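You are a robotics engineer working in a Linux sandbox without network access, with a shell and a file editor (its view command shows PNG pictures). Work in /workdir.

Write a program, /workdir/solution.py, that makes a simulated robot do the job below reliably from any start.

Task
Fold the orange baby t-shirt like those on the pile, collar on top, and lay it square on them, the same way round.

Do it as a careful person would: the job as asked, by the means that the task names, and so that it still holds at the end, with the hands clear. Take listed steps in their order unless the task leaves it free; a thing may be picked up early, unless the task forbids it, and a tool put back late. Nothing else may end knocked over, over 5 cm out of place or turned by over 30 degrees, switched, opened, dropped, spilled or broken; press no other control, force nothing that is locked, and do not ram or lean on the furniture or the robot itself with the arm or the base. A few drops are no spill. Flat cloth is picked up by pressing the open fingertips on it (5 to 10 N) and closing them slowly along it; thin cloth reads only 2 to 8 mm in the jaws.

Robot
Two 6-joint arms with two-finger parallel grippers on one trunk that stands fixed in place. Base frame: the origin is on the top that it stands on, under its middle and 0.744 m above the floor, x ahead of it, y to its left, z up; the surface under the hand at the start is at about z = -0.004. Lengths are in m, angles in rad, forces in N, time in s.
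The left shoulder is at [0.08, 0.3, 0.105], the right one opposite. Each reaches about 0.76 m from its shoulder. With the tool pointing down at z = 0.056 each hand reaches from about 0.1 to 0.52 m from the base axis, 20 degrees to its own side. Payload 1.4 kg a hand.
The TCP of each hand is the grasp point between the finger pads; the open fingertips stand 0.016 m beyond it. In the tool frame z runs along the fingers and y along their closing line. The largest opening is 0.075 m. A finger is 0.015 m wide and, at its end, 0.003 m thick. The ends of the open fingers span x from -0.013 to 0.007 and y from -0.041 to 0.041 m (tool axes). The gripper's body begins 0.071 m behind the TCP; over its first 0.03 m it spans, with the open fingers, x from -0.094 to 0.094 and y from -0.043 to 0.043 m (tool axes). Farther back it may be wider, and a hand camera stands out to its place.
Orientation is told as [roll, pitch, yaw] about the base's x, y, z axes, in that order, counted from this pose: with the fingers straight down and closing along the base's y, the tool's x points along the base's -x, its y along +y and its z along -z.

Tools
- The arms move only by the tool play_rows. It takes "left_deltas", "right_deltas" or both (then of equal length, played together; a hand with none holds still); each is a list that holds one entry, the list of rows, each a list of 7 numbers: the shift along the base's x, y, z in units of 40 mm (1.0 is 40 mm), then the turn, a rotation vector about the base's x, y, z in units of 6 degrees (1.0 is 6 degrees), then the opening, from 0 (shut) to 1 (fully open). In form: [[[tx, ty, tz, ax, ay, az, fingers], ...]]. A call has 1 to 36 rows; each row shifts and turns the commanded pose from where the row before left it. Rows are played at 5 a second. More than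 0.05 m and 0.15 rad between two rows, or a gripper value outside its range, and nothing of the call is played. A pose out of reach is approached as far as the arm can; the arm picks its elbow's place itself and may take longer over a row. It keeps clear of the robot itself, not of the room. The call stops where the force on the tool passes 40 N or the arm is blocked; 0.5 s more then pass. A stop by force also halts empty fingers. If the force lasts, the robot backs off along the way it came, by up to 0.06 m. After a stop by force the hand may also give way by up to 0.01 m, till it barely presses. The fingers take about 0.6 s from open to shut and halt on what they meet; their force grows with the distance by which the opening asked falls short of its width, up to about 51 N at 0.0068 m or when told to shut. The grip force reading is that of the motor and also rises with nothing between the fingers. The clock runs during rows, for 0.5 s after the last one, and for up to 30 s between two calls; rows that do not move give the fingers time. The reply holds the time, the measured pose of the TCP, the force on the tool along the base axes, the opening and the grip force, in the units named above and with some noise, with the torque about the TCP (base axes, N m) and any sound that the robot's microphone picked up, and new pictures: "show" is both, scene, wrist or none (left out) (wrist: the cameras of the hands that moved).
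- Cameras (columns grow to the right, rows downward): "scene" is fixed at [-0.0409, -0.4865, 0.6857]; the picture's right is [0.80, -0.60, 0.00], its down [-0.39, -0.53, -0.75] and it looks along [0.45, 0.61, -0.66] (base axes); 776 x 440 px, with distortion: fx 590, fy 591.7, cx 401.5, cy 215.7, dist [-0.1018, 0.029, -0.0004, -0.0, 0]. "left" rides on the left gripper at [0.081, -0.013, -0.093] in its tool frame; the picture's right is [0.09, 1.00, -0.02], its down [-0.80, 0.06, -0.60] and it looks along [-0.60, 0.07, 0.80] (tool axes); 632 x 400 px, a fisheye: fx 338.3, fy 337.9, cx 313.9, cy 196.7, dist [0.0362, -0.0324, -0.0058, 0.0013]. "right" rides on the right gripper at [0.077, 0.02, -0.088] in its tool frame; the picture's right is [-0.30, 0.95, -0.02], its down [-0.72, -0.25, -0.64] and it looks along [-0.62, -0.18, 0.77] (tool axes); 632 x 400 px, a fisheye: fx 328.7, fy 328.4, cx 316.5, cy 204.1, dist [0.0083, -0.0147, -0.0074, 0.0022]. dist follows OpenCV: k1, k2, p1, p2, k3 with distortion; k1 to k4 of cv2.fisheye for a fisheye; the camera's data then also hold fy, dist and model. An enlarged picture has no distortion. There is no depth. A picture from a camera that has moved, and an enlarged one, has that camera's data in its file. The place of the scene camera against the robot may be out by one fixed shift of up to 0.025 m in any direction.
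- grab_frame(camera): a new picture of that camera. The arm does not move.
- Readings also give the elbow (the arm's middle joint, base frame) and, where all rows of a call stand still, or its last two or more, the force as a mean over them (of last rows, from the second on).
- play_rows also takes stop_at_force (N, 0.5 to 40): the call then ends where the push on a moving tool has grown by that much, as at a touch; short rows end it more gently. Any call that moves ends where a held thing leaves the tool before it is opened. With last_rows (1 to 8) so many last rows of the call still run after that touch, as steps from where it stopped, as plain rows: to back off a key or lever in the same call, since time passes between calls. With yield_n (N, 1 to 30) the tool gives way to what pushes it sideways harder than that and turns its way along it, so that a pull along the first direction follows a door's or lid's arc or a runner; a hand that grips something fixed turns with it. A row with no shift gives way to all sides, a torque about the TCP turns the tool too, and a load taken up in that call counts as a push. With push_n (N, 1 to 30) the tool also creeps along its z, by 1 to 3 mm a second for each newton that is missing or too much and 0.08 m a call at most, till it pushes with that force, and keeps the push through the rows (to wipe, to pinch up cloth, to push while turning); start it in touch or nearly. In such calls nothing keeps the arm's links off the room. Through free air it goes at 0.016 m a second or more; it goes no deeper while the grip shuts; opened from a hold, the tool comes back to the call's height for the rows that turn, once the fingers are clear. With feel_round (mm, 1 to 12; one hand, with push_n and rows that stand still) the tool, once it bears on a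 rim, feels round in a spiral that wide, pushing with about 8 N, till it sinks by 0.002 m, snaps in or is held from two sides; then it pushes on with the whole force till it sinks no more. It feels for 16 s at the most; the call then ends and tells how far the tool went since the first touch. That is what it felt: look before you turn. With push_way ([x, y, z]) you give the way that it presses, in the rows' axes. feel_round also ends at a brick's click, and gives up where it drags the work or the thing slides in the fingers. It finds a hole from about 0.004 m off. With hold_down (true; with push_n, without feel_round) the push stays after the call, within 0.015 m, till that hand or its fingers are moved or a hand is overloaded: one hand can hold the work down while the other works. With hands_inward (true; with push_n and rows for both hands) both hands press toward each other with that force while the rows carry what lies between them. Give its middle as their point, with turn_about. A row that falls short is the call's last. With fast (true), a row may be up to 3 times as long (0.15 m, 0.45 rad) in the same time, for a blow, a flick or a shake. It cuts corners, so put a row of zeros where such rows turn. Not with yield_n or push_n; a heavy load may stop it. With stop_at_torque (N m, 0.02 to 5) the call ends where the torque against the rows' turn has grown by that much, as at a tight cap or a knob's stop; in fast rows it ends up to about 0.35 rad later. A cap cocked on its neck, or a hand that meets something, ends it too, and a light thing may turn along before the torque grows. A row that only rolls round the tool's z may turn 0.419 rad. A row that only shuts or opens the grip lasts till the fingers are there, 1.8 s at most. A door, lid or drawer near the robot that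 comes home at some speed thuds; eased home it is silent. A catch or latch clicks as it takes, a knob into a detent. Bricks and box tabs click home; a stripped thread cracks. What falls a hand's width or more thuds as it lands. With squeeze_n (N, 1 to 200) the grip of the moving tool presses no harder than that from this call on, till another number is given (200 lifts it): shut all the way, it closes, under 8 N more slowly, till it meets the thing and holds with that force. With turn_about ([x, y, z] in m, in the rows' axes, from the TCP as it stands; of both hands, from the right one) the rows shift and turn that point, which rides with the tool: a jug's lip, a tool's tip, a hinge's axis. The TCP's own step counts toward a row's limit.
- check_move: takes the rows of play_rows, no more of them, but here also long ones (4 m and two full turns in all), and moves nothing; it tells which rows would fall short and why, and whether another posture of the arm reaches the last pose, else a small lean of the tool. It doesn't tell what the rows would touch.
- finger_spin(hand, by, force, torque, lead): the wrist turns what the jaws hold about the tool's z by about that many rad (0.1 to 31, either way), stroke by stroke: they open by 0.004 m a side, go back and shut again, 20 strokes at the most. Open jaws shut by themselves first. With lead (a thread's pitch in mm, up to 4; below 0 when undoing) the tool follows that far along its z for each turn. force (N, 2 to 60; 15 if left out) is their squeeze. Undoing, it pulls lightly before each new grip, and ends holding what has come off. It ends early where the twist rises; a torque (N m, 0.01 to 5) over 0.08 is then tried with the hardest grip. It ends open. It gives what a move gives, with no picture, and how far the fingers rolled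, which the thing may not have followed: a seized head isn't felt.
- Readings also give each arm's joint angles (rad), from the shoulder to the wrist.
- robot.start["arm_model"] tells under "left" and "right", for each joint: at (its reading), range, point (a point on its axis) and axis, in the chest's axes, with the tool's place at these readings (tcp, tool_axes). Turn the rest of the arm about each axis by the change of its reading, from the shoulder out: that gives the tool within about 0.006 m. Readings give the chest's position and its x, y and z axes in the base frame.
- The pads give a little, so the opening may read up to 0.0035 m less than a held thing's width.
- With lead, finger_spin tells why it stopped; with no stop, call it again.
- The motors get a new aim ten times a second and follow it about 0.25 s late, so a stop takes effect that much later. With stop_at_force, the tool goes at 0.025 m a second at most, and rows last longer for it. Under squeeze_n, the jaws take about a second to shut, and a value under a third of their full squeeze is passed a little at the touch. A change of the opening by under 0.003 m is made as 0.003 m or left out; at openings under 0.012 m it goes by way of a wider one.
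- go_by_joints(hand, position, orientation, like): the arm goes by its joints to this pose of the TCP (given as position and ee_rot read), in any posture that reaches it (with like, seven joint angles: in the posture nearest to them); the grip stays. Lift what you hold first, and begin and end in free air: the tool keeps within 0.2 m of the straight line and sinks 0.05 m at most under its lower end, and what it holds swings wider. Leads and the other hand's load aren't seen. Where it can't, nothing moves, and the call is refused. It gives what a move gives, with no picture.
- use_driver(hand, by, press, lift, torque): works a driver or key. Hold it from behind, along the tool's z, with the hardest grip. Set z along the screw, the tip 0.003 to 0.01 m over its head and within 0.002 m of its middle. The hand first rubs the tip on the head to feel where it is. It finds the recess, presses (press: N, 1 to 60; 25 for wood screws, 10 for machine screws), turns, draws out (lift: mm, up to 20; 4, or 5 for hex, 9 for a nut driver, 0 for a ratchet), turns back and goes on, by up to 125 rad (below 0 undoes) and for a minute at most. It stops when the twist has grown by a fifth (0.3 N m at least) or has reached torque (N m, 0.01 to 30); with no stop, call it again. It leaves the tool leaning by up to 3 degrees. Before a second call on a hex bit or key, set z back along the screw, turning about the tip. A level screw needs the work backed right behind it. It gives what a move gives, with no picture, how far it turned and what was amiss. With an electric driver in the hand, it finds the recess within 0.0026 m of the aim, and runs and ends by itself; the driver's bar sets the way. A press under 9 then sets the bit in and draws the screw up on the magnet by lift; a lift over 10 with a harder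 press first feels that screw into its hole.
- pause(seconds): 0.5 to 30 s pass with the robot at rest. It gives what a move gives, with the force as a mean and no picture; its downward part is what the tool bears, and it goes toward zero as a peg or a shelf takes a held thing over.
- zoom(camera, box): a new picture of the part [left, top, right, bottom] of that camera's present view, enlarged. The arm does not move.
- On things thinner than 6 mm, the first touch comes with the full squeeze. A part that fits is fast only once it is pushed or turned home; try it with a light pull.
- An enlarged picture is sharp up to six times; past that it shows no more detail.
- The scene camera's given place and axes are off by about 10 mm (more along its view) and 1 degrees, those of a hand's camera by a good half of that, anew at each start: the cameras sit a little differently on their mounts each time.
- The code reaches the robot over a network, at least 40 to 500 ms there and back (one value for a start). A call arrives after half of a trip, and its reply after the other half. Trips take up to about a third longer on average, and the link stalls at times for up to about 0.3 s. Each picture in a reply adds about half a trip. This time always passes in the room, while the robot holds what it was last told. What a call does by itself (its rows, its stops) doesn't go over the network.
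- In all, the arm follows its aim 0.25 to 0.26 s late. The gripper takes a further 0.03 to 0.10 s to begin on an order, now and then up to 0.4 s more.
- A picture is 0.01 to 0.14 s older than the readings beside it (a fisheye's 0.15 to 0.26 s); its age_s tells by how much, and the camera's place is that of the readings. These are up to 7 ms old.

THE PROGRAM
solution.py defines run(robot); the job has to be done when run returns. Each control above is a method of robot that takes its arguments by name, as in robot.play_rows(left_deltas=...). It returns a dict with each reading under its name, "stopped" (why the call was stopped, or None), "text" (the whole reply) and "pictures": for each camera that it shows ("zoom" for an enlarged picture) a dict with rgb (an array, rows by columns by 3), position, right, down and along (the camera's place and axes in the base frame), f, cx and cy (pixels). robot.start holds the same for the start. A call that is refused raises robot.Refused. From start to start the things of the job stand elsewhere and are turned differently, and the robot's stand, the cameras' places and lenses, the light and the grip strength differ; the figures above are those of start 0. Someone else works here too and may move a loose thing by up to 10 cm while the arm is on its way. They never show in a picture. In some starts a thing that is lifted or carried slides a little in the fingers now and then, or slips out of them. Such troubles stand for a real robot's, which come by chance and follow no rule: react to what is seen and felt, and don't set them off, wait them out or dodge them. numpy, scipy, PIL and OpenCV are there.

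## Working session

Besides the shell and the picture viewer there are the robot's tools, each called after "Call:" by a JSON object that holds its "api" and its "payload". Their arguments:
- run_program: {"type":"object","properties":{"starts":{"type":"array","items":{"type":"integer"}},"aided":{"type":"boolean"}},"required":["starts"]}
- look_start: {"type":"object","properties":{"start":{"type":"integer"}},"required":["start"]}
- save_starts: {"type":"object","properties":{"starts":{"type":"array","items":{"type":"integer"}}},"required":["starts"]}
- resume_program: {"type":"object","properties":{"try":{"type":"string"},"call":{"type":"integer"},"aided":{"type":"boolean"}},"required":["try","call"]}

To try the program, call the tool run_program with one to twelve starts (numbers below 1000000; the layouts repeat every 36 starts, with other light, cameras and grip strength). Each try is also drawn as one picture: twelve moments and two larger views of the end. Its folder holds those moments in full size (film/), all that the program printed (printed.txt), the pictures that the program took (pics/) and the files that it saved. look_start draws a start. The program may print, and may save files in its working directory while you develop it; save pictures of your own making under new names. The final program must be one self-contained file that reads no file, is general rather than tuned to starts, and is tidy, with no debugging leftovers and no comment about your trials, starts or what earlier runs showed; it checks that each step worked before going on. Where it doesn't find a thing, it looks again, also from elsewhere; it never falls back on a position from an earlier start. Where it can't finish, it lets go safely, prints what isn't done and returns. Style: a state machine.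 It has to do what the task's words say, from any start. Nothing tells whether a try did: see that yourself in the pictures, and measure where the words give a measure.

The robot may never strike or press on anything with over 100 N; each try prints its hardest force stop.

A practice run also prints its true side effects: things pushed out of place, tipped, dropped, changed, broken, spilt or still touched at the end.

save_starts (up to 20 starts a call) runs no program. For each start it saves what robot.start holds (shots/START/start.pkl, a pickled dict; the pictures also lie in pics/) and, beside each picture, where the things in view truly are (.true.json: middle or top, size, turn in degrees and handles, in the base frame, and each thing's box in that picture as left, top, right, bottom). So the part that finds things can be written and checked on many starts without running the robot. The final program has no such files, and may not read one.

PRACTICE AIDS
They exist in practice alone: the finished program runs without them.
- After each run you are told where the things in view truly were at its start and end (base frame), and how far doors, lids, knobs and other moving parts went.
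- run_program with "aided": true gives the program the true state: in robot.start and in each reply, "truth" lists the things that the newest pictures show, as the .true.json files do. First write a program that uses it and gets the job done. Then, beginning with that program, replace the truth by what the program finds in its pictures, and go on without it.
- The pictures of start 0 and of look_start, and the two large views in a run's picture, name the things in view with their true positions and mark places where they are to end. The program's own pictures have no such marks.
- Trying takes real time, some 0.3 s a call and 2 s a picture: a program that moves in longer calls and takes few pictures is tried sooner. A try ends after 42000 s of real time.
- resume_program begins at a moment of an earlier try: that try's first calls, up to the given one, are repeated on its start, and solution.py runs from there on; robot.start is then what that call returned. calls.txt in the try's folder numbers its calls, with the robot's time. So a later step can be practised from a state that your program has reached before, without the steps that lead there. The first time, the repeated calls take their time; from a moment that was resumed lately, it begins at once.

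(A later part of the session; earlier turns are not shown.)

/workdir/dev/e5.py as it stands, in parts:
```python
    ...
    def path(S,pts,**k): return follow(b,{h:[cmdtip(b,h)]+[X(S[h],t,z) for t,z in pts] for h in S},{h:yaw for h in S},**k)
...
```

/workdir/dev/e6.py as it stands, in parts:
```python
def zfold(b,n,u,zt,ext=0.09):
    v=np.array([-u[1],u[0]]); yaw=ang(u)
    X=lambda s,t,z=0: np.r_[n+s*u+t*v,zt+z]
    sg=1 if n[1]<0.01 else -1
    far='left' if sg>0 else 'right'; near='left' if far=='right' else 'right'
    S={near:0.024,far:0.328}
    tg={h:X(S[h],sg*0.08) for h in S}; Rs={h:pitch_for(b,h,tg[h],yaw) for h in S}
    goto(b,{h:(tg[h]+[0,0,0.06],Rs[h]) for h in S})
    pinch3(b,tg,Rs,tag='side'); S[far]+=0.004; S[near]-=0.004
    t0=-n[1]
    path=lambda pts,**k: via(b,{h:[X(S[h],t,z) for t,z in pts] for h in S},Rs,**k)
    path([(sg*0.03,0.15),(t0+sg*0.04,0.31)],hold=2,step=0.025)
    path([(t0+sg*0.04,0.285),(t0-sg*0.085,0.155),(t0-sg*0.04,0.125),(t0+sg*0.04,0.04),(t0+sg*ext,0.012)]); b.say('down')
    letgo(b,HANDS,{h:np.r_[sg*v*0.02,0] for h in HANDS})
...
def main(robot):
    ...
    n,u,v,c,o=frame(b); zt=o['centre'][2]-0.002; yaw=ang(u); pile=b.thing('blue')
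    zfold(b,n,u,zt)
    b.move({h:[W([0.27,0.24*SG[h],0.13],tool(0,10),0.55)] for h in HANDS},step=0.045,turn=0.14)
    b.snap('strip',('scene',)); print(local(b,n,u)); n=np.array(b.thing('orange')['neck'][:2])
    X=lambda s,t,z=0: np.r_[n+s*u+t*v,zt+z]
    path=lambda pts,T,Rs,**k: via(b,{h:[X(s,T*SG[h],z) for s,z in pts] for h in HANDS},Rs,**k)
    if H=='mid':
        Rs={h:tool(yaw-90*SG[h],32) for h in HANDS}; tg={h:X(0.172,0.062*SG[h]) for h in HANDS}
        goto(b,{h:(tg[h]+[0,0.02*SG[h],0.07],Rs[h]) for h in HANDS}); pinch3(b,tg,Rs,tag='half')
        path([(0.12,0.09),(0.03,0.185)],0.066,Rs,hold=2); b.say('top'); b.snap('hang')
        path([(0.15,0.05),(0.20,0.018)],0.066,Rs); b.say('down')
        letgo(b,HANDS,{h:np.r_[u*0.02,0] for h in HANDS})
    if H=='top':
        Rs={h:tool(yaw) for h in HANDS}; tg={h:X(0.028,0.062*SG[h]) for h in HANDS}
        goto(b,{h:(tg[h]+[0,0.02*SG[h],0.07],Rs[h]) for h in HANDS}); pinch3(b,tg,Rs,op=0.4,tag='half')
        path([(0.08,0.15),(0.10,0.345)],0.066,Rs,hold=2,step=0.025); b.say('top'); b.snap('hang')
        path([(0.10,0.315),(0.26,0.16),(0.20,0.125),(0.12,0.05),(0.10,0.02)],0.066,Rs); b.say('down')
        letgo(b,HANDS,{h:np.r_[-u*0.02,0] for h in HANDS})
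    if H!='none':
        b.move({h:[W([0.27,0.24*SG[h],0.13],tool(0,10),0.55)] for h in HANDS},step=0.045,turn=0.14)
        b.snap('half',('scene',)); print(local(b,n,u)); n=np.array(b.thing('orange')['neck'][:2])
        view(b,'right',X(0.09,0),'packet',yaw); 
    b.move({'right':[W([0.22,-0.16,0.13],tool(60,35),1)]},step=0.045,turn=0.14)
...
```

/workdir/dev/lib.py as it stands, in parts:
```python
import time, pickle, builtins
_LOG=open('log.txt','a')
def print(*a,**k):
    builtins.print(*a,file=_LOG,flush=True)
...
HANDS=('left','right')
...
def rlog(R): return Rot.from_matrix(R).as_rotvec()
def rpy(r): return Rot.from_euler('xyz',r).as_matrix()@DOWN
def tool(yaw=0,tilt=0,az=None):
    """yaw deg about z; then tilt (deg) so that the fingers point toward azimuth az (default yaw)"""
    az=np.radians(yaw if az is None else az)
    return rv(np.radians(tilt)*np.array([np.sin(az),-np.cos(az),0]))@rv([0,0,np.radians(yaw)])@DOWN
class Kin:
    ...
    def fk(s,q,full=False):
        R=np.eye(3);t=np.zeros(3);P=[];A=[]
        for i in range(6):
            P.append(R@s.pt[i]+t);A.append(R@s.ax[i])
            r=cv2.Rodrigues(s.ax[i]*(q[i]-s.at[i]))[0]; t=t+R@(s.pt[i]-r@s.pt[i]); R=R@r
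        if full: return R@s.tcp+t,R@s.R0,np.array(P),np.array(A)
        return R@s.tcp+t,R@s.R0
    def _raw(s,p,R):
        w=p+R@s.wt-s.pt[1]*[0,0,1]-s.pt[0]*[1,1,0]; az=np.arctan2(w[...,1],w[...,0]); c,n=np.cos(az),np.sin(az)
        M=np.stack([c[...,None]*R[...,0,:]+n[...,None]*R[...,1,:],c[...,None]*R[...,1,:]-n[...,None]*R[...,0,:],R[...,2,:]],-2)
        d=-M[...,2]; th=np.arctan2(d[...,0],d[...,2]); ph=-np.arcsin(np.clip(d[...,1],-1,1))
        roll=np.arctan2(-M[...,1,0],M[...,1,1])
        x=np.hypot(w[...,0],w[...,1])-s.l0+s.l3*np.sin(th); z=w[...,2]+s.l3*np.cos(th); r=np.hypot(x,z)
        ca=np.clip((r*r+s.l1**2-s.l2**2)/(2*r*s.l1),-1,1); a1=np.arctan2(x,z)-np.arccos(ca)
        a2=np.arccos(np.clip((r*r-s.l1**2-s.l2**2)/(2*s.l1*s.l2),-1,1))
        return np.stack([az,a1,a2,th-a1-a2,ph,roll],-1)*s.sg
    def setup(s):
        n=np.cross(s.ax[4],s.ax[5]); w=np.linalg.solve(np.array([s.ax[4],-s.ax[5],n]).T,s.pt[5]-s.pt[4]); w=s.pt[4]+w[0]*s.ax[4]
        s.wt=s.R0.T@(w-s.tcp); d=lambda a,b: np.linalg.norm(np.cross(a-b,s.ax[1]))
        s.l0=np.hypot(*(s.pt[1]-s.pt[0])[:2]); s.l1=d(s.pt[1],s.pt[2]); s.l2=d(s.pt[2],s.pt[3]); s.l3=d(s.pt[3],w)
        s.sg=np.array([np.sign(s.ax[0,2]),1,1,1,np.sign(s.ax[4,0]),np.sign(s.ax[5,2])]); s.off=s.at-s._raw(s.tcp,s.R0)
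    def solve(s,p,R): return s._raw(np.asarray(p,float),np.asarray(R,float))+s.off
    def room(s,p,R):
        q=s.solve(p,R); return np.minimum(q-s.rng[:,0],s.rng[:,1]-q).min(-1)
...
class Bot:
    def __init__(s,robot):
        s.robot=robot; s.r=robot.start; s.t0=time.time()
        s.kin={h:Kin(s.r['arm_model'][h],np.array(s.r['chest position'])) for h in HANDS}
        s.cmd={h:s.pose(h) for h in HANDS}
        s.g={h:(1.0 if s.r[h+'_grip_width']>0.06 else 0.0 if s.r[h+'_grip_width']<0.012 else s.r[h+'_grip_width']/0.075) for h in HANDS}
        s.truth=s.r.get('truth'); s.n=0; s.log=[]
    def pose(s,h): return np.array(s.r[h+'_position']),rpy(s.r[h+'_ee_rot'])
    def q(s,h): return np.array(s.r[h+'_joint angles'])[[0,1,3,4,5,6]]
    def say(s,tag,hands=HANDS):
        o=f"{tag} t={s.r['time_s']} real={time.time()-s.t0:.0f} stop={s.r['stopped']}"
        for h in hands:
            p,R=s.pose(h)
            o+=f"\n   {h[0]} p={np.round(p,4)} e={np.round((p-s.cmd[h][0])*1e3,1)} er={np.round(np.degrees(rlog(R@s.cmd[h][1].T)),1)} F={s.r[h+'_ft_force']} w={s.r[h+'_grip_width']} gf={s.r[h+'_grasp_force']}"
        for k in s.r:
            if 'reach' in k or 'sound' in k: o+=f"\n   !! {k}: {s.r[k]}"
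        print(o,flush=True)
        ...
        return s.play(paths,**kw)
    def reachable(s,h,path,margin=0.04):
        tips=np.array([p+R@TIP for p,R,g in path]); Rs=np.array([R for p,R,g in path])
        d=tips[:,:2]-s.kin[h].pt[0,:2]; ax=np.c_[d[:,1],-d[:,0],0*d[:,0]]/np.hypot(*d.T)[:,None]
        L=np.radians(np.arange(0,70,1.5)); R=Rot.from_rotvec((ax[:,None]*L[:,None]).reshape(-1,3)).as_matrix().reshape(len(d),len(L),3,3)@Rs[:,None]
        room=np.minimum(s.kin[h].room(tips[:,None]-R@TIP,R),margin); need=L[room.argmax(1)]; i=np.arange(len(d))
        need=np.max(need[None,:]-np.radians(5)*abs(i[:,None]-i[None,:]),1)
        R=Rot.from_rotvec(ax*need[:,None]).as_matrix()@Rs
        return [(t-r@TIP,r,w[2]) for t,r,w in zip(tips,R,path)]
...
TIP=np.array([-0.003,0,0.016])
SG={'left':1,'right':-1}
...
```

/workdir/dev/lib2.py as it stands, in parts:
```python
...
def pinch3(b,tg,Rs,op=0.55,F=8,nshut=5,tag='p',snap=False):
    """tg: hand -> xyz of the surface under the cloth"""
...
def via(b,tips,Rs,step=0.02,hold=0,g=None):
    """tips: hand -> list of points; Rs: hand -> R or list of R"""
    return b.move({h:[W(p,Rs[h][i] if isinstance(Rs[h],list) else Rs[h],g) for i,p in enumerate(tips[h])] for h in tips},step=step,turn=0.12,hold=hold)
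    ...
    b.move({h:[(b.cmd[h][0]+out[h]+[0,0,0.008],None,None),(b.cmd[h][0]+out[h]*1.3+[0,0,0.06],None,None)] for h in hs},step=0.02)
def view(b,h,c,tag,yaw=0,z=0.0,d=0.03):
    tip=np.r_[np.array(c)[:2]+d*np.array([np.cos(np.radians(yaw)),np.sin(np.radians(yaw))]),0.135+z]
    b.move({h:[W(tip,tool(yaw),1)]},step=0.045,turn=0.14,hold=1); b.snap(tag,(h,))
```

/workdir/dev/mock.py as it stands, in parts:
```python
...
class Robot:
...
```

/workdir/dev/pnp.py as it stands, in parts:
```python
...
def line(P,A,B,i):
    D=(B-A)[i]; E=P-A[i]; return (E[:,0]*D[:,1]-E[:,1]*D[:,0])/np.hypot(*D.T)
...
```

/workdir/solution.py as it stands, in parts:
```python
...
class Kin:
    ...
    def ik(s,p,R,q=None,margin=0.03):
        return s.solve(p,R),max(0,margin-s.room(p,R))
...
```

```bash
cd /workdir; cut -c1-1500 runs/012_start32/log.txt; tail -n1 runs/012_start{5,7}/log.txt
```

```text
{'stopped': None, 'text': 'every row is in reach', 'every row is in reach': '', 'pictures': {}}
{'stopped': None, 'text': 'every row is in reach', 'every row is in reach': '', 'pictures': {}}
{'stopped': None, 'text': 'right hand would fall short: row 12 (row 12: the arm would meet the other arm; short by 0.005 m and 0.0 rad; another posture of the arm reaches the last pose)', 'right hand would fall short': 'row 12 (row 12: the arm would meet the other arm; short by 0.005 m and 0.0 rad; another posture of the arm reaches the last pose)', 'pictures': {}}
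700 192.56717133522034
==> runs/012_start5/log.txt <==
700 164.15588879585266

==> runs/012_start7/log.txt <==
700 217.94868636131287
```

```bash
cd /workdir; cat > dev/fitcol.py <<'E'
import pickle,glob,re,numpy as np,collections
from scipy.optimize import least_squares
exec(open('/workdir/dev/lib.py').read().replace("def print(","def print2(").replace("open('log.txt','a')","None"))
np.set_printoptions(precision=3,suppress=True,linewidth=150)
d=pickle.load(open('shots/32/start.pkl','rb')); K={h:Kin(d['arm_model'][h],np.array(d['chest position'])) for h in HANDS}
C=collections.Counter(); S=[]; POLE=[]
for f in glob.glob('runs/012_*/probe.pkl'):
    for P,r in pickle.load(open(f,'rb')):
        m=re.findall(r'(left|right) hand would fall short: row (\d+) \(row \d+: ([^;]*); short by ([0-9.]+) m',r['text'])
        if not m: C[r['text'][:40]]+=1; S.append(({h:P[h][-1] for h in HANDS},0)); continue
        h,i,why,sh=min(m,key=lambda x:int(x[1])); i=int(i)-1; C[why]+=1
        if i==0: continue
        if 'other arm' in why: S.append(({h:((P[h][i][0]+P[h][i-1][0])/2,P[h][i][1]) for h in HANDS},1))
        elif 'joint' not in why and 'posture' not in why and 'reach' not in why: POLE.append((h,why,P[h][i]))
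        else: S.append(({h:P[h][i-1] for h in HANDS},0))
print(C); 
def frames(h,p,R):
    q=K[h].solve(p,R); _,_,P,A=K[h].fk(q,True); w=p+R@K[h].wt
    e=P[2]-A[1]*((P[2]-w)@A[1]); j4=P[3]-A[1]*((P[3]-w)@A[1]); sh=P[1]-A[1]*((P[1]-w)@A[1])
    return sh,e,j4,w,p,R,A[4]*K[h].sg[4]
F={h:[frames(h,*s[h]) for s,_ in S] for h in HANDS}; F={h:[np.array([f[i] for f in F[h]]) for i in range(7)] for h in HANDS}
y=np.array([b for _,b in S]); print(len(y),y.sum())
pickle.dump((F,y,POLE),open('dev/col.pkl','wb'))
for h,why,(p,R) in POLE[:12]: print(h,why,p,R[:,0],R[:,2])
E
python dev/fitcol.py
```

```text
Counter({'every row is in reach': 782, 'the arm would meet the other arm': 370, 'left hand would fall short: row 1, 2, 3,': 183, 'right hand would fall short: row 1, 2, 3': 139, 'right hand would fall short: row 30, 31,': 32, 'left hand would fall short: row 25, 26, ': 32, "the arm would meet the robot's body": 31, 'right hand would fall short: row 25, 26,': 30, 'right hand would fall short: row 26, 27,': 23, 'left hand would fall short: row 26, 27, ': 21, 'left hand would fall short: row 24, 25, ': 19, 'left hand would fall short: row 30, 31, ': 19, 'right hand would fall short: row 24, 25,': 19, 'left hand would fall short: row 27, 28, ': 18, 'right hand would fall short: row 20, 21,': 18, 'right hand would fall short: row 29, 30,': 18, 'right hand would fall short: row 33, 34,': 17, 'right hand would fall short: row 28, 29,': 16, 'left hand would fall short: row 33, 34, ': 16, 'right hand would fall short: row 27, 28,': 15, 'left hand would fall short: row 1, 2 (ro': 15, 'left hand would fall short: row 23, 24, ': 14, 'left hand would fall short: row 22, 23, ': 13, 'right hand would fall short: row 21, 22,': 13, 'left hand would fall short: row 29, 30, ': 13, 'left hand would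 fall short: row 21, 22, ': 12, 'right hand would fall short: row 32, 33,': 11, 'left hand would fall short: row 31, 32, ': 11, 'left hand would fall short: row 28, 29, ': 11, 'right hand would fall short: row 31, 32,': 10, 'right hand would fall short: row 23, 24,': 10, 'left hand would fall short: row 34, 35 (': 10, 'right hand would fall short: row 1, 2 (r': 9, 'right hand would fall short: row 22, 23,': 9, 'left hand would fall short: row 32, 33, ': 9, 'left hand would fall short: row 1, 2, 3 ': 8, 'left hand would fall short: row 20, 21, ': 7, 'left hand would fall short: row 19, 20, ': 6, 'left hand would fall short: row 17, 18, ': 5, 'left hand would fall short: row 16, 17, ': 5, 'right hand would fall short: row 34, 35 ': 5, 'left hand would fall short: row 18, 19, ': 5, "the arm can't take that pose from this posture": 4, 'right hand would fall short: row 15, 16,': 4, 'right hand would fall short: row 19, 20,': 4, 'left hand would fall short: row 12, 13, ': 4, 'joint 4 at its end (1 is at the shoulder)': 4, 'right hand would fall short: row 18, 19,': 4, 'right hand would fall short: row 17, 18,': 3, 'left hand would fall short: row 15, 16, ': 3, 'right hand would fall short: row 12, 13,': 3, 'left hand would fall short: row 11, 12, ': 2, 'left hand would fall short: row 1, 26 (r': 2, 'left hand would fall short: row 14, 15, ': 2, 'left hand would fall short: row 18, 19 (': 1, 'right hand would fall short: row 11, 12,': 1, 'left hand would fall short: row 27, 28 (': 1, 'left hand would fall short: row 2, 3 (ro': 1, 'left hand would fall short: row 4, 5 (ro': 1, 'left hand would fall short: row 1, 28 (r': 1, 'left hand would fall short: row 24, 35 (': 1, 'right hand would fall short: row 14, 15,': 1, 'left hand would fall short: row 28, 33, ': 1, 'right hand would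 fall short: row 1, 31 (': 1, 'left hand would fall short: row 33, 34 (': 1, 'right hand would fall short: row 2, 3, 4': 1, 'left hand would fall short: row 1, 24 (r': 1, 'left hand would fall short: row 31, 34, ': 1, 'left hand would fall short: row 1, 32 (r': 1, 'right hand would fall short: row 8, 9, 1': 1, 'left hand would fall short: row 28, 30, ': 1, 'left hand would fall short: row 13, 14, ': 1, 'left hand would fall short: row 22, 35 (': 1, 'right hand would fall short: row 1, 17, ': 1, 'right hand would fall short: row 3, 4, 5': 1, 'right hand would fall short: row 13, 14,': 1, 'left hand would fall short: row 2, 3, 4,': 1, 'left hand would fall short: row 1, 29 (r': 1, 'left hand would fall short: row 1, 33 (r': 1, 'left hand would fall short: row 9, 10, 1': 1, 'left hand would fall short: row 30, 33, ': 1, 'left hand would fall short: row 29, 31, ': 1, 'left hand would fall short: row 3, 4, 5,': 1, 'left hand would fall short: row 1, 31 (r': 1, 'left hand would fall short: row 1, 2, 19': 1, 'left hand would fall short: row 8, 9, 10': 1})
2062 367
right the arm would meet the robot's body [0.025 0.023 0.214] [-0.849 -0.475 -0.234] [ 0.094  0.299 -0.95 ]
right the arm would meet the robot's body [0.023 0.022 0.204] [-0.012 -0.849 -0.528] [-0.042  0.528 -0.848]
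right the arm would meet the robot's body [ 0.023 -0.051  0.137] [-0.011 -0.828 -0.56 ] [-0.035  0.56  -0.828]
right the arm would meet the robot's body [0.023 0.018 0.196] [-0.022 -0.854 -0.521] [-0.078  0.521 -0.85 ]
left the arm would meet the robot's body [ 0.019 -0.064  0.105] [-0.982  0.187 -0.04 ] [ 0.028 -0.071 -0.997]
right the arm would meet the robot's body [0.013 0.056 0.133] [-0.915  0.052 -0.401] [ 0.401  0.246 -0.882]
left the arm would meet the robot's body [0.021 0.063 0.204] [ 0.032  0.966 -0.255] [ 0.051 -0.257 -0.965]
left the arm would meet the robot's body [ 0.017 -0.031  0.126] [-0.995 -0.005 -0.098] [ 0.098 -0.096 -0.991]
right the arm would meet the robot's body [0.017 0.023 0.286] [ 0.107 -0.814 -0.571] [ 0.33   0.571 -0.752]
right the arm would meet the robot's body [0.019 0.028 0.105] [-0.536 -0.836 -0.113] [ 0.102  0.069 -0.992]
right the arm would meet the robot's body [ 0.018 -0.032  0.258] [ 0.072 -0.867 -0.493] [ 0.267  0.493 -0.828]
left the arm would meet the robot's body [ 0.022 -0.059  0.209] [ 0.558  0.774 -0.298] [ 0.111 -0.425 -0.898]
```

```bash
cd /workdir; sed -i 's/would fall short: row (\\d+) \\(row/would fall short: row (\\d+)[0-9, ]*\\(row/; s/^print(C); /print(C.most_common(6))/; /^for h,why/d' dev/fitcol.py; python dev/fitcol.py; cat > dev/fitcol2.py <<'E'
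import pickle,numpy as np
from scipy.optimize import least_squares
np.set_printoptions(precision=3,suppress=True,linewidth=150)
F,y,POLE=pickle.load(open('dev/col.pkl','rb'))
def spheres(h,x):
    sh,e,j4,w,p,R,a5=F[h]; C=[];r=[]
    for t in np.linspace(0.3,1,5): C.append(sh+(e-sh)*t); r.append(x[0])
    for t in np.linspace(0,1,8): C.append(e+(j4-e)*t); r.append(x[1])
    C+=[j4,w,w+a5*x[4]]; r+=[x[2],x[3],x[5]]
    for s in x[6:].reshape(-1,4):
        for m in((1,-1) if abs(s[1])>1e-9 else (1,)): C.append(p+R@(s[:3]*[1,m,1])); r.append(s[3])
    return np.stack(C,1),np.array(r)
def gap(x):
    (A,a),(B,b)=spheres('left',x),spheres('right',x)
    D=np.linalg.norm(A[:,:,None]-B[:,None],axis=3)-a[:,None]-b
    return D.reshape(len(D),-1).min(1)
rng=np.random.default_rng(0); best=None
for it in range(4):
    x0=np.r_[.04,.04,.045,.04,.04,.03, 0,.01,0,.02, 0,.03,-.04,.025, 0,.06,-.08,.025, .08,.005,-.09,.03, -.04,.005,-.11,.04, -.09,.005,-.08,.02, 0,.01,-.09,.04]
    if it: x0=(best.x if it>1 else x0)+rng.normal(0,.008,len(x0))
    f=lambda x:np.r_[(lambda g:np.where(y==1,g,np.minimum(g,0)))(gap(x)),0.1*(x-x0)]
    r=least_squares(f,x0,loss='soft_l1',f_scale=.005,max_nfev=25)
    if best is None or r.cost<best.cost: best=r
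    g=gap(r.x); print(r.cost,np.percentile(g[y==1],[1,5,25,50,75,95,99])*1e3,(g[y==0]<-.005).sum(),flush=True)
print(best.x[:6]);print(best.x[6:].reshape(-1,4))
E
time python dev/fitcol2.py
```

```text
[("the arm would meet the robot's body", 839), ('every row is in reach', 782), ('the arm would meet the other arm', 302), ('joint 4 at its end (1 is at the shoulder)', 111), ("the arm can't take that pose from this posture", 61), ('joint 6 at its end (1 is at the shoulder)', 3)]
1099 296
0.009724055269869735 [-15.909 -10.198  -2.786   3.122  10.501  22.84   36.316] 43
0.008034435669252044 [-12.999  -9.315  -2.05    2.773   9.081  19.325  26.021] 56
0.006026343293452375 [-10.926  -7.865  -1.566   2.224   6.398  17.151  26.043] 42
0.005537577913852352 [-11.763  -8.079  -2.025   2.228   6.265  15.411  22.17 ] 27
[0.048 0.008 0.003 0.001 0.126 0.012]
[[ 0.02   0.017  0.056  0.003]
 [-0.087  0.036 -0.106  0.006]
 [-0.003  0.095 -0.121  0.009]
 [ 0.084  0.033 -0.12   0.008]
 [-0.059  0.018 -0.138  0.004]
 [-0.158 -0.031 -0.11   0.011]
 [-0.044 -0.027 -0.111  0.004]]
real	1m33.171s
user	1m29.095s
sys	0m11.885s
```

```bash
cd /workdir; python - <<'E'
import pickle,numpy as np
import matplotlib
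E
python - <<'E'
import pickle,numpy as np,cv2
F,y,POLE=pickle.load(open('/workdir/dev/col.pkl','rb'))
print(len(POLE))
im=np.full((700,1400,3),255,np.uint8)
for h,why,(p,R) in POLE:
    o=0 if h=='left' else 700
    f=lambda q:(int(o+350-q[1]*1000),int(550-q[0]*1000))
    col=(int(255*min(1,p[2]/.35)),0,int(255*(1-min(1,p[2]/.35))))
    cv2.circle(im,f(p),2,col,-1); cv2.line(im,f(p),f(p+R@[0.02,0,0]),(0,160,0),1)
for o in (0,700):
    cv2.circle(im,(o+350,550),45,(0,0,0),1)
    for s in(1,-1): cv2.circle(im,(o+350+300*s,490),30,(0,0,0),1)
cv2.imwrite('/workdir/dev/m.png',im)
E
```

```text
528Traceback (most recent call last):
  File "<stdin>", line 2, in <module>
ModuleNotFoundError: No module named 'matplotlib'
```

View /workdir/dev/m.png

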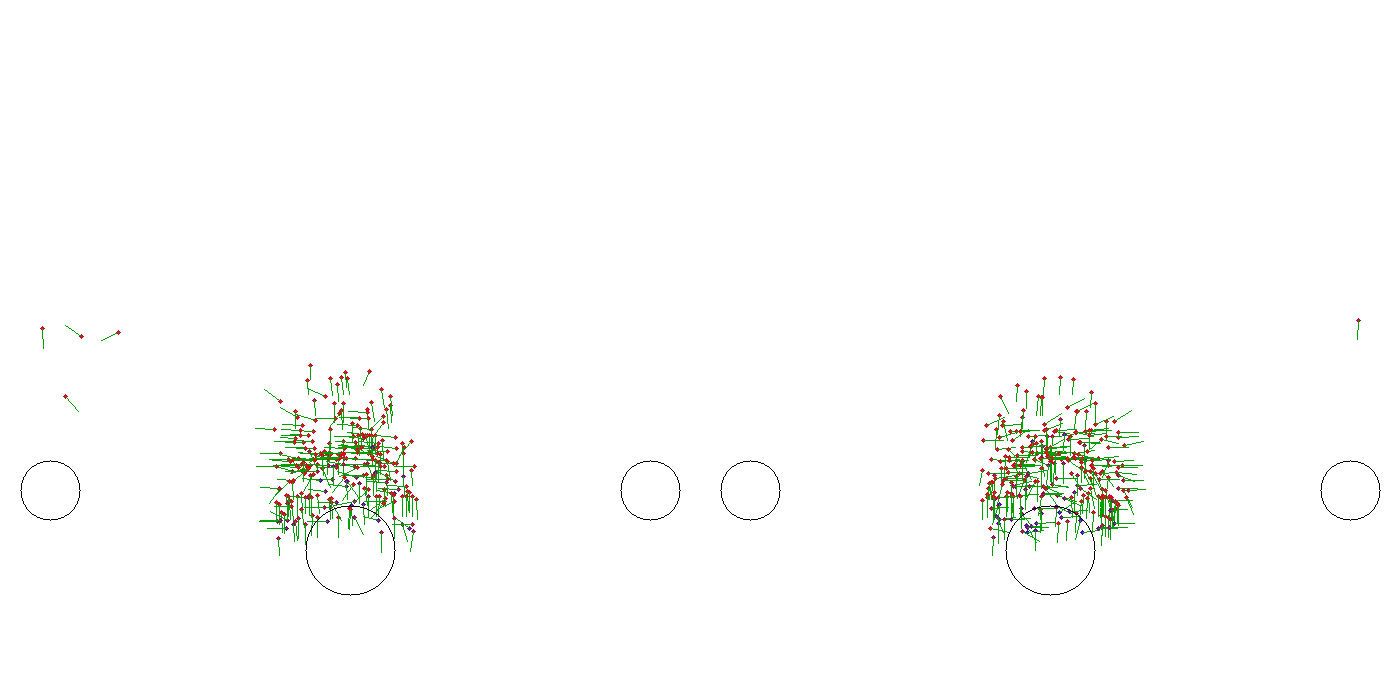

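```bash
cd /tmp; python - <<'E'
import pickle,numpy as np,glob
exec(open('/workdir/dev/lib.py').read().replace("def print(","def print2("))
np.set_printoptions(precision=1,suppress=True,linewidth=150)
for f in sorted(glob.glob('/workdir/runs/008_*/log.pkl')):
    d=pickle.load(open(f,'rb')); K={h:Kin(d['start']['arm_model'][h],np.array(d['start']['chest position'])) for h in HANDS}
    for h in HANDS:
        E=[];Q=[];last=None
        for l in d['log']:
            p,R=l['cmd'][h]
            if last is not None and np.allclose(p,last) or p[2]<0.05: continue
            last=p; r=l['r']
            if any('reach' in k for k in r): break
            E.append(np.r_[(r[h+'_position']-p)*1e3,np.degrees(rlog(rpy(r[h+'_ee_rot'])@R.T))]); Q.append(np.degrees(np.array(r[h+'_joint angles'])[[0,1,3,4,5,6]]-K[h].solve(p,R)))
        print(f[14:25],h[0],len(E),np.mean(E,0),np.std(E,0),'q',np.mean(Q,0),np.std(Q,0))
E
```

```text
008_start10 l 19 [-0.7  0.5  0.4 -0.   0.1  0. ] [3.5 1.9 3.  0.7 0.8 1.1] q [ 0.  -0.1  0.1  0.  -0.2  0.1] [0.3 0.9 1.1 0.9 0.9 1.1]
008_start10 r 21 [ 1.  -1.3 -2.5 -0.2 -0.1 -0.2] [3.5 2.6 5.9 1.1 0.7 1.1] q [ 0.   0.1  0.6 -0.6  0.2  0.1] [0.4 1.2 1.  1.4 0.7 1.1]
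008_start17 l 19 [-0.1 -0.6  1.1 -0.2 -0.3  0.1] [3.7 2.5 3.  0.9 0.8 0.9] q [ 0.1 -0.2  0.1 -0.2  0.   0.2] [0.4 0.8 1.  0.8 0.9 0.8]
008_start17 r 21 [ 0.7 -0.1 -0.5 -0.2 -0.1  0.1] [2.7 3.  5.6 0.9 0.7 1. ] q [ 0.1  0.2 -0.1 -0.2  0.2  0. ] [0.4 1.  0.9 1.1 0.7 1.1]
008_start34 l 19 [-0.2  1.7 -0.  -0.  -0.   0. ] [3.1 3.2 3.2 0.8 0.6 0.8] q [-0.2 -0.3  0.4 -0.2 -0.1 -0.1] [0.4 1.2 1.1 0.8 0.6 0.8]
008_start34 r 21 [ 1.5 -0.4 -1.  -0.3 -0.  -0.3] [2.5 2.2 5.6 0.8 0.8 0.9] q [-0.   0.3 -0.2 -0.   0.2  0.2] [0.4 1.  1.1 1.3 0.8 1. ]
008_start4/ l 19 [ 0.9  0.5  0.6 -0.1 -0.2 -0. ] [3.3 3.5 3.2 0.9 0.8 0.9] q [-0.1 -0.1  0.2 -0.3  0.  -0.2] [0.4 1.  1.1 1.  0.7 0.9]
008_start4/ r 21 [ 1.4  0.2 -2.  -0.2  0.1 -0.3] [2.6 2.2 5.5 0.8 0.6 1. ] q [ 0.   0.5  0.  -0.4  0.2  0.3] [0.4 1.  1.1 1.1 0.8 1.1]
008_start5/ l 19 [-1.2  0.9  0.6 -0.1  0.  -0. ] [3.8 2.4 3.  0.7 0.8 1. ] q [-0.  -0.3  0.3 -0.1 -0.2 -0. ] [0.4 1.1 1.1 0.8 0.8 1.1]
008_start5/ r 21 [ 1.6 -1.  -0.5 -0.2 -0.1 -0.3] [2.4 2.3 5.2 0.7 0.7 0.8] q [-0.1  0.1  0.1 -0.3  0.2  0.1] [0.4 0.9 1.  1.1 0.9 0.9]
008_start6/ l 19 [-0.1  0.3  1.1 -0.3 -0.2 -0. ] [3.6 3.3 3.2 0.8 0.9 1. ] q [-0.1 -0.4  0.2 -0.3 -0.2 -0.1] [0.4 0.9 1.1 1.  0.7 1. ]
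008_start6/ r 21 [ 1.7 -0.1 -1.3 -0.2 -0.1 -0.3] [2.7 2.6 5.3 0.8 0.7 1. ] q [ 0.   0.4 -0.1 -0.3  0.2  0.2] [0.4 0.9 1.2 1.3 0.8 1.1]
```

```bash
cd /workdir; python - <<'E'
s=open('dev/lib.py').read()
s=s.replace("room=np.minimum(s.kin[h].room(tips[:,None]-R@TIP,R),margin)","P=tips[:,None]-R@TIP; far=np.c_[-ax[:,1],ax[:,0],ax[:,0]*0+1][:,None]*0.012; room=np.minimum(np.minimum(s.kin[h].room(P,R),s.kin[h].room(P+far,R)),margin)")
s=s.replace("def reachable(s,h,path,margin=0.04)","def reachable(s,h,path,margin=0.06)")
open('dev/lib.py','w').write(s)
s=open('dev/lib2.py').read()
s=s.replace("z=0.0,d=0.03","z=0.0,d=-0.045")
s+='''
def stop_unless(good,why):
    if not good: raise RuntimeError(why)
'''
open('dev/lib2.py','w').write(s)
s=open('dev/e6.py').read()
s=s.replace("    path([(t0+sg*0.04,0.285),(t0-sg*0.085,0.155),(t0-sg*0.04,0.125),(t0+sg*0.04,0.04),(t0+sg*ext,0.012)]); b.say('down')",
"    good=path([(t0+sg*0.04,0.285),(t0-sg*0.085,0.155),(t0-sg*0.04,0.125),(t0+sg*0.04,0.04),(t0+sg*ext,0.012)]); b.say('down'); stop_unless(good,'zlay')")
s=s.replace("Rs={h:tool(yaw) for h in HANDS}; tg={h:X(0.028,0.062*SG[h]) for h in HANDS}","Rs={h:tool(yaw-90*SG[h],32) for h in HANDS}; tg={h:X(0.032,0.062*SG[h]) for h in HANDS}")
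s=s.replace("pinch3(b,tg,Rs,tag='half')","pinch3(b,tg,Rs,tag='half'); stop_unless(all(0.001<b.r[h+'_grip_width']<0.012 for h in HANDS),'half')")
s=s.replace("pinch3(b,tg,Rs,op=0.4,tag='half')","pinch3(b,tg,Rs,op=0.45,tag='half'); stop_unless(all(0.001<b.r[h+'_grip_width']<0.012 for h in HANDS),'half')")
# shift the strip a little away from the pole
s=s.replace("path=lambda pts,**k: via(b,{h:[X(S[h],t,z) for t,z in pts] for h in S},Rs,**k)","path=lambda pts,**k: via(b,{h:[X(S[h]+0.01,t,z) for t,z in pts] for h in S},Rs,**k)")
open('dev/e6.py','w').write(s)
E
cat dev/lib.py dev/lib2.py dev/e6.py > solution.py; python dev/mock.py $(seq 32 36 428)
cat > dev/brief.sh <<'E'
# brief.sh RUN : one line per try
for d in $(ls -d runs/$1_start* | sort -t t -k3 -n); do echo ${d##*start} $(head -1 $d/log.txt | cut -c1-60) $(grep -A2 "shut" $d/log.txt | grep -o " w=[0-9.]*") $(grep '!!\|Error' $d/log.txt | head -2 | sed 's/.*as the arm can: //' | cut -c1-110); done
E
```

```text
32 72.2 
68 75.8 
104 74.0 
140 75.0 
176 70.4 
212 75.6 
248 79.2 
284 77.4 
320 78.4 
356 73.8 
392 52.3 
428 52.7 
```

Call:
{"api": "run_program", "payload": {"starts": [32,68,104,140,176,212,248,284,392], "aided": true}}

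```text
start 32: the program ran to its end; ended at 18 s after 7 calls; force stops 0; side effects: baby tee is still touched; picture: runs/013_start32/film.png
truly, at the start (base frame, m): orange baby t-shirt middle [0.296, 0.015, -0.006], its own corners (two of the hem, then the upper outer ends) [[0.462, -0.139, -0.006], [0.491, 0.128, -0.003], [0.232, 0.232, -0.005], [0.185, -0.183, -0.005]], the middle of its top edge [0.136, 0.033, -0.006], 100% lying open; folded blue baby t-shirt middle [0.339, 0.296, 0.042], turned 82.0 degrees
truly, at the end (base frame, m): orange baby t-shirt middle [0.317, 0.036, 0.074], its own corners (two of the hem, then the upper outer ends) [[0.493, 0.006, 0.141], [0.502, 0.003, -0.006], [0.243, -0.024, -0.007], [0.227, 0.044, 0.043]], the middle of its top edge [0.158, 0.058, 0.073], 27% lying open; folded blue baby t-shirt middle [0.339, 0.296, 0.042], turned 82.0 degrees; folded yellow baby t-shirt middle [0.335, 0.301, 0.022], turned 83.0 degrees; folded green baby t-shirt middle [0.342, 0.306, 0.002], turned 80.0 degrees

start 68: the program ran to its end; ended at 18 s after 7 calls; force stops 0; side effects: baby tee is still touched; picture: runs/013_start68/film.png
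truly, at the start (base frame, m): orange baby t-shirt middle [0.296, 0.015, -0.006], its own corners (two of the hem, then the upper outer ends) [[0.462, -0.139, -0.006], [0.491, 0.128, -0.003], [0.232, 0.232, -0.005], [0.185, -0.183, -0.005]], the middle of its top edge [0.136, 0.033, -0.006], 100% lying open; folded blue baby t-shirt middle [0.339, 0.296, 0.042], turned 82.0 degrees; folded yellow baby t-shirt middle [0.335, 0.301, 0.022], turned 83.0 degrees; folded green baby t-shirt middle [0.342, 0.306, 0.002], turned 80.0 degrees
truly, at the end (base frame, m): orange baby t-shirt middle [0.318, 0.035, 0.075], its own corners (two of the hem, then the upper outer ends) [[0.495, 0.009, 0.138], [0.5, -0.003, -0.006], [0.237, -0.029, -0.007], [0.227, 0.034, 0.047]], the middle of its top edge [0.159, 0.06, 0.075], 27% lying open; folded blue baby t-shirt middle [0.339, 0.296, 0.042], turned 82.0 degrees; folded yellow baby t-shirt middle [0.335, 0.301, 0.022], turned 83.0 degrees; folded green baby t-shirt middle [0.342, 0.306, 0.002], turned 80.0 degrees

start 104: the program ran to its end; ended at 22 s after 7 calls; force stops 0; side effects: baby tee is still touched; picture: runs/013_start104/film.png
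truly, at the start (base frame, m): orange baby t-shirt middle [0.296, 0.015, -0.006], its own corners (two of the hem, then the upper outer ends) [[0.462, -0.139, -0.006], [0.491, 0.128, -0.003], [0.232, 0.232, -0.005], [0.185, -0.183, -0.005]], the middle of its top edge [0.136, 0.033, -0.006], 100% lying open; folded blue baby t-shirt middle [0.339, 0.296, 0.042], turned 82.0 degrees; folded yellow baby t-shirt middle [0.335, 0.301, 0.022], turned 83.0 degrees; folded green baby t-shirt middle [0.342, 0.306, 0.002], turned 80.0 degrees
truly, at the end (base frame, m): orange baby t-shirt middle [0.318, 0.036, 0.076], its own corners (two of the hem, then the upper outer ends) [[0.496, 0.011, 0.136], [0.497, 0.009, -0.006], [0.249, -0.045, -0.007], [0.228, 0.028, 0.05]], the middle of its top edge [0.159, 0.067, 0.077], 28% lying open; folded blue baby t-shirt middle [0.339, 0.296, 0.042], turned 82.0 degrees; folded yellow baby t-shirt middle [0.335, 0.301, 0.022], turned 83.0 degrees; folded green baby t-shirt middle [0.342, 0.306, 0.002], turned 80.0 degrees

start 140: the program ran to its end; ended at 26 s after 7 calls; force stops 0; side effects: baby tee is still touched; picture: runs/013_start140/film.png
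truly, at the start (base frame, m): orange baby t-shirt middle [0.296, 0.015, -0.006], its own corners (two of the hem, then the upper outer ends) [[0.462, -0.139, -0.006], [0.491, 0.128, -0.003], [0.232, 0.232, -0.005], [0.185, -0.183, -0.005]], the middle of its top edge [0.136, 0.033, -0.006], 100% lying open; folded blue baby t-shirt middle [0.339, 0.296, 0.042], turned 82.0 degrees; folded yellow baby t-shirt middle [0.335, 0.301, 0.022], turned 83.0 degrees; folded green baby t-shirt middle [0.342, 0.306, 0.002], turned 80.0 degrees
truly, at the end (base frame, m): orange baby t-shirt middle [0.316, 0.037, 0.074], its own corners (two of the hem, then the upper outer ends) [[0.494, 0.018, 0.136], [0.496, 0.015, -0.006], [0.251, -0.046, -0.007], [0.226, 0.045, 0.045]], the middle of its top edge [0.157, 0.064, 0.072], 29% lying open; folded blue baby t-shirt middle [0.339, 0.296, 0.042], turned 82.0 degrees; folded yellow baby t-shirt middle [0.335, 0.301, 0.022], turned 83.0 degrees; folded green baby t-shirt middle [0.342, 0.306, 0.002], turned 80.0 degrees

start 176: the program ran to its end; ended at 22 s after 7 calls; force stops 0; side effects: baby tee is still touched; picture: runs/013_start176/film.png
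truly, at the start (base frame, m): orange baby t-shirt middle [0.296, 0.015, -0.006], its own corners (two of the hem, then the upper outer ends) [[0.462, -0.139, -0.006], [0.491, 0.128, -0.003], [0.232, 0.232, -0.005], [0.185, -0.183, -0.005]], the middle of its top edge [0.136, 0.033, -0.006], 100% lying open; folded blue baby t-shirt middle [0.339, 0.296, 0.042], turned 82.0 degrees; folded yellow baby t-shirt middle [0.335, 0.301, 0.022], turned 83.0 degrees; folded green baby t-shirt middle [0.342, 0.306, 0.002], turned 80.0 degrees
truly, at the end (base frame, m): orange baby t-shirt middle [0.316, 0.032, 0.079], its own corners (two of the hem, then the upper outer ends) [[0.495, 0.004, 0.139], [0.498, 0.006, -0.006], [0.24, -0.03, -0.007], [0.223, 0.022, 0.055]], the middle of its top edge [0.156, 0.048, 0.088], 25% lying open; folded blue baby t-shirt middle [0.339, 0.296, 0.042], turned 82.0 degrees; folded yellow baby t-shirt middle [0.335, 0.301, 0.022], turned 83.0 degrees; folded green baby t-shirt middle [0.342, 0.306, 0.002], turned 80.0 degrees

start 212: the program ran to its end; ended at 17 s after 7 calls; force stops 0; side effects: baby tee is still touched; picture: runs/013_start212/film.png
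truly, at the start (base frame, m): orange baby t-shirt middle [0.296, 0.015, -0.006], its own corners (two of the hem, then the upper outer ends) [[0.462, -0.139, -0.006], [0.491, 0.128, -0.003], [0.232, 0.232, -0.005], [0.185, -0.183, -0.005]], the middle of its top edge [0.136, 0.033, -0.006], 100% lying open; folded blue baby t-shirt middle [0.339, 0.296, 0.042], turned 82.0 degrees; folded yellow baby t-shirt middle [0.335, 0.301, 0.022], turned 83.0 degrees; folded green baby t-shirt middle [0.342, 0.306, 0.002], turned 80.0 degrees
truly, at the end (base frame, m): orange baby t-shirt middle [0.317, 0.036, 0.074], its own corners (two of the hem, then the upper outer ends) [[0.495, 0.013, 0.133], [0.5, 0.007, -0.006], [0.245, -0.028, -0.007], [0.227, 0.041, 0.045]], the middle of its top edge [0.159, 0.068, 0.073], 27% lying open; folded blue baby t-shirt middle [0.339, 0.296, 0.042], turned 82.0 degrees; folded yellow baby t-shirt middle [0.335, 0.301, 0.022], turned 83.0 degrees; folded green baby t-shirt middle [0.342, 0.306, 0.002], turned 80.0 degrees

start 248: the program ran to its end; ended at 23 s after 7 calls; force stops 0; side effects: baby tee is still touched; picture: runs/013_start248/film.png
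truly, at the start (base frame, m): orange baby t-shirt middle [0.296, 0.015, -0.006], its own corners (two of the hem, then the upper outer ends) [[0.462, -0.139, -0.006], [0.491, 0.128, -0.003], [0.232, 0.232, -0.005], [0.185, -0.183, -0.005]], the middle of its top edge [0.136, 0.033, -0.006], 100% lying open; folded blue baby t-shirt middle [0.339, 0.296, 0.042], turned 82.0 degrees; folded yellow baby t-shirt middle [0.335, 0.301, 0.022], turned 83.0 degrees; folded green baby t-shirt middle [0.342, 0.306, 0.002], turned 80.0 degrees
truly, at the end (base frame, m): orange baby t-shirt middle [0.313, 0.038, 0.078], its own corners (two of the hem, then the upper outer ends) [[0.493, 0.017, 0.156], [0.49, 0.01, -0.006], [0.228, -0.022, -0.007], [0.232, 0.037, 0.052]], the middle of its top edge [0.156, 0.06, 0.076], 27% lying open; folded blue baby t-shirt middle [0.339, 0.296, 0.042], turned 82.0 degrees; folded yellow baby t-shirt middle [0.335, 0.301, 0.022], turned 83.0 degrees; folded green baby t-shirt middle [0.342, 0.306, 0.002], turned 80.0 degrees

start 284: the program ran to its end; ended at 18 s after 7 calls; force stops 0; side effects: baby tee is still touched; picture: runs/013_start284/film.png
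truly, at the start (base frame, m): orange baby t-shirt middle [0.296, 0.015, -0.006], its own corners (two of the hem, then the upper outer ends) [[0.462, -0.139, -0.006], [0.491, 0.128, -0.003], [0.232, 0.232, -0.005], [0.185, -0.183, -0.005]], the middle of its top edge [0.136, 0.033, -0.006], 100% lying open; folded blue baby t-shirt middle [0.339, 0.296, 0.042], turned 82.0 degrees; folded yellow baby t-shirt middle [0.335, 0.301, 0.022], turned 83.0 degrees
truly, at the end (base frame, m): orange baby t-shirt middle [0.318, 0.037, 0.072], its own corners (two of the hem, then the upper outer ends) [[0.497, 0.015, 0.132], [0.499, 0.0, -0.006], [0.248, -0.025, -0.007], [0.229, 0.039, 0.042]], the middle of its top edge [0.158, 0.057, 0.076], 27% lying open; folded blue baby t-shirt middle [0.339, 0.296, 0.042], turned 82.0 degrees; folded yellow baby t-shirt middle [0.335, 0.301, 0.022], turned 83.0 degrees; folded green baby t-shirt middle [0.342, 0.306, 0.002], turned 80.0 degrees

start 392: the program ran to its end; ended at 18 s after 7 calls; force stops 0; side effects: baby tee is still touched; picture: runs/013_start392/film.png
truly, at the start (base frame, m): orange baby t-shirt middle [0.296, 0.015, -0.006], its own corners (two of the hem, then the upper outer ends) [[0.462, -0.139, -0.006], [0.491, 0.128, -0.003], [0.232, 0.232, -0.005], [0.185, -0.183, -0.005]], the middle of its top edge [0.136, 0.033, -0.006], 100% lying open; folded blue baby t-shirt middle [0.339, 0.296, 0.042], turned 82.0 degrees; folded yellow baby t-shirt middle [0.335, 0.301, 0.022], turned 83.0 degrees; folded green baby t-shirt middle [0.342, 0.306, 0.002], turned 80.0 degrees
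truly, at the end (base frame, m): orange baby t-shirt middle [0.317, 0.038, 0.074], its own corners (two of the hem, then the upper outer ends) [[0.495, 0.016, 0.136], [0.499, -0.001, -0.006], [0.241, -0.028, -0.007], [0.226, 0.038, 0.046]], the middle of its top edge [0.159, 0.066, 0.073], 28% lying open; folded blue baby t-shirt middle [0.339, 0.296, 0.042], turned 82.0 degrees; folded yellow baby t-shirt middle [0.335, 0.301, 0.022], turned 83.0 degrees; folded green baby t-shirt middle [0.342, 0.306, 0.002], turned 80.0 degrees
```

```bash
cd /workdir; cut -c1-220 runs/013_start32/log.txt | tail -18 | head -8; cut -c1-200 runs/013_start32/calls.txt | tail -2; START=32 python - <<'E'
import os,sys
sys.argv=['x']
exec(open('/workdir/dev/mock.py').read())
G={}; exec(compile(src,'solution.py','exec'),G); r=Robot(32,G)
old=G['Bot'].play; cnt=[0]
def play(s,paths,**k):
    cnt[0]+=1
    if cnt[0]==7:
        for i,(p,R,g) in enumerate(paths['right'][:20]): print(i+1,np.round(p,3),np.round(s.kin['right'].solve(p,R),2),np.round(s.kin['right'].solve(p,R)-s.kin['right'].ik(p,R)[0],2).max(), np.round(np.linalg.norm(s.kin['right'].fk(s.kin['right'].solve(p,R))[0]-p),4))
    return old(s,paths,**k)
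G['Bot'].play=play; G['run'](r)
E
```

```text
   l p=[0.1719 0.0726 0.1617] e=[0. 0. 0.] er=[0. 0. 0.] F=[1.6, -3.2, 1.7] w=0.0027 gf=57.1
   r p=[0.4665 0.0285 0.1775] e=[0. 0. 0.] er=[0. 0. 0.] F=[-2.6, -1.1, -1.7] w=0.0027 gf=51.8
   !! right hand out of reach, approached as far as the arm can: row 16 (row 16: the arm can't take that pose from this posture; short by 0.017 m and 0.017 rad)
?? Traceback (most recent call last):
  File "solution.py", line 236, in run
    try: main(robot)
         ~~~~^^^^^^^
  File "solution.py", line 270, in main
6 13.8 s play_rows
7 18.0 s play_rows
1 [ 0.455 -0.082  0.306] [0.46 0.22 1.06 1.01 1.59 0.58] 0.0 0.0
2 [ 0.455 -0.082  0.302] [0.46 0.25 1.02 1.06 1.59 0.58] 0.0 0.0
3 [ 0.455 -0.082  0.298] [0.46 0.28 0.97 1.1  1.59 0.58] 0.0 0.0
4 [ 0.456 -0.082  0.294] [0.46 0.31 0.92 1.15 1.59 0.58] 0.0 0.0
5 [ 0.456 -0.082  0.291] [0.46 0.34 0.87 1.19 1.59 0.58] 0.0 0.0
6 [ 0.456 -0.082  0.288] [0.46 0.38 0.82 1.24 1.6  0.58] 0.0 0.0
7 [ 0.458 -0.069  0.275] [0.48 0.42 0.81 1.24 1.6  0.6 ] 0.0 0.0
8 [ 0.459 -0.057  0.262] [0.5  0.46 0.79 1.25 1.6  0.62] 0.0 0.0
9 [ 0.461 -0.044  0.249] [0.52 0.46 0.85 1.19 1.6  0.64] 0.0 0.0001
10 [ 0.462 -0.032  0.237] [0.54 0.51 0.82 1.2  1.6  0.66] 0.0 0.0001
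11 [ 0.464 -0.02   0.224] [0.56 0.56 0.77 1.21 1.61 0.68] 0.0 0.0001
12 [ 0.466 -0.007  0.211] [0.58 0.58 0.81 1.16 1.61 0.7 ] 0.0 0.0001
13 [0.467 0.005 0.198] [0.6  0.64 0.75 1.19 1.61 0.72] 0.0 0.0001
14 [0.469 0.018 0.186] [0.62 0.79 0.51 1.33 1.61 0.73] 0.0 0.0001
15 [0.471 0.031 0.173] [0.63 0.96 0.24 1.46 1.62 0.75] 0.0 0.001
16 [0.473 0.043 0.16 ] [0.65 0.99 0.24 1.45 1.62 0.77] 0.0 0.0075
17 [0.471 0.028 0.15 ] [0.63 0.84 0.56 1.28 1.62 0.75] 0.0 0.0001
18 [0.47  0.014 0.14 ] [0.61 0.78 0.71 1.22 1.62 0.73] 0.0 0.0001
19 [ 0.468 -0.001  0.131] [0.59 0.74 0.81 1.18 1.62 0.7 ] 0.0 0.0001
20 [ 0.467 -0.014  0.117] [0.57 0.75 0.84 1.2  1.62 0.68] 0.0 0.0001
```

```bash
cd /workdir; python - <<'E'
s=open('dev/lib.py').read()
s=s.replace("s.off=s.at-s._raw(s.tcp,s.R0)","s.off=s.at-s._raw(s.tcp,s.R0); s.rng[2,0]=s.off[2]+0.15")
s=s.replace("return np.stack([az,a1,a2,th-a1-a2,ph,roll],-1)*s.sg","return np.stack([az,a1,a2-5*np.maximum(r-s.l1-s.l2,0),th-a1-a2,ph,roll],-1)*s.sg")
s=s.replace("margin=0.06):\n        tips","margin=0.04):\n        tips").replace("[:,None]*0.012;","[:,None]*0.008;")
open('dev/lib.py','w').write(s)
E
cat dev/lib.py dev/lib2.py dev/e6.py > solution.py; python dev/mock.py $(seq 32 36 428)
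```

```text
32 72.2 
68 75.8 
104 73.8 
140 75.0 
176 70.2 
212 75.6 
248 79.2 
284 77.2 
320 78.4 
356 73.6 
392 52.3 
428 52.7 
```

Call:
{"api": "run_program", "payload": {"starts": [32,212], "aided": true}}

```text
start 32: the program ran to its end; ended at 42 s after 16 calls; force stops 0; side effects: baby tee is still touched; picture: runs/014_start32/film.png
truly, at the start (base frame, m): orange baby t-shirt middle [0.296, 0.015, -0.006], its own corners (two of the hem, then the upper outer ends) [[0.462, -0.139, -0.006], [0.491, 0.128, -0.003], [0.232, 0.232, -0.005], [0.185, -0.183, -0.005]], the middle of its top edge [0.136, 0.033, -0.006], 100% lying open; folded blue baby t-shirt middle [0.339, 0.296, 0.042], turned 82.0 degrees
truly, at the end (base frame, m): orange baby t-shirt middle [0.297, -0.04, 0.0], its own corners (two of the hem, then the upper outer ends) [[0.472, -0.096, -0.006], [0.466, 0.001, -0.006], [0.232, -0.042, -0.007], [0.221, -0.005, -0.003]], the middle of its top edge [0.146, -0.019, -0.006], 54% lying open; folded yellow baby t-shirt middle [0.335, 0.301, 0.022], turned 83.0 degrees; folded green baby t-shirt middle [0.342, 0.306, 0.002], turned 80.0 degrees; folded blue baby t-shirt middle [0.339, 0.296, 0.042], turned 82.0 degrees

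start 212: the program ran to its end; ended at 37 s after 16 calls; force stops 0; side effects: baby tee is still touched; picture: runs/014_start212/film.png
truly, at the start (base frame, m): orange baby t-shirt middle [0.296, 0.015, -0.006], its own corners (two of the hem, then the upper outer ends) [[0.462, -0.139, -0.006], [0.491, 0.128, -0.003], [0.232, 0.232, -0.005], [0.185, -0.183, -0.005]], the middle of its top edge [0.136, 0.033, -0.006], 100% lying open; folded blue baby t-shirt middle [0.339, 0.296, 0.042], turned 82.0 degrees; folded yellow baby t-shirt middle [0.335, 0.301, 0.022], turned 83.0 degrees; folded green baby t-shirt middle [0.342, 0.306, 0.002], turned 80.0 degrees
truly, at the end (base frame, m): orange baby t-shirt middle [0.294, -0.041, -0.001], its own corners (two of the hem, then the upper outer ends) [[0.468, -0.104, -0.006], [0.474, -0.012, -0.006], [0.232, -0.04, -0.007], [0.209, -0.011, -0.003]], the middle of its top edge [0.141, -0.022, -0.006], 55% lying open; folded yellow baby t-shirt middle [0.335, 0.301, 0.022], turned 83.0 degrees; folded blue baby t-shirt middle [0.339, 0.296, 0.042], turned 82.0 degrees; folded green baby t-shirt middle [0.342, 0.306, 0.002], turned 80.0 degrees
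```

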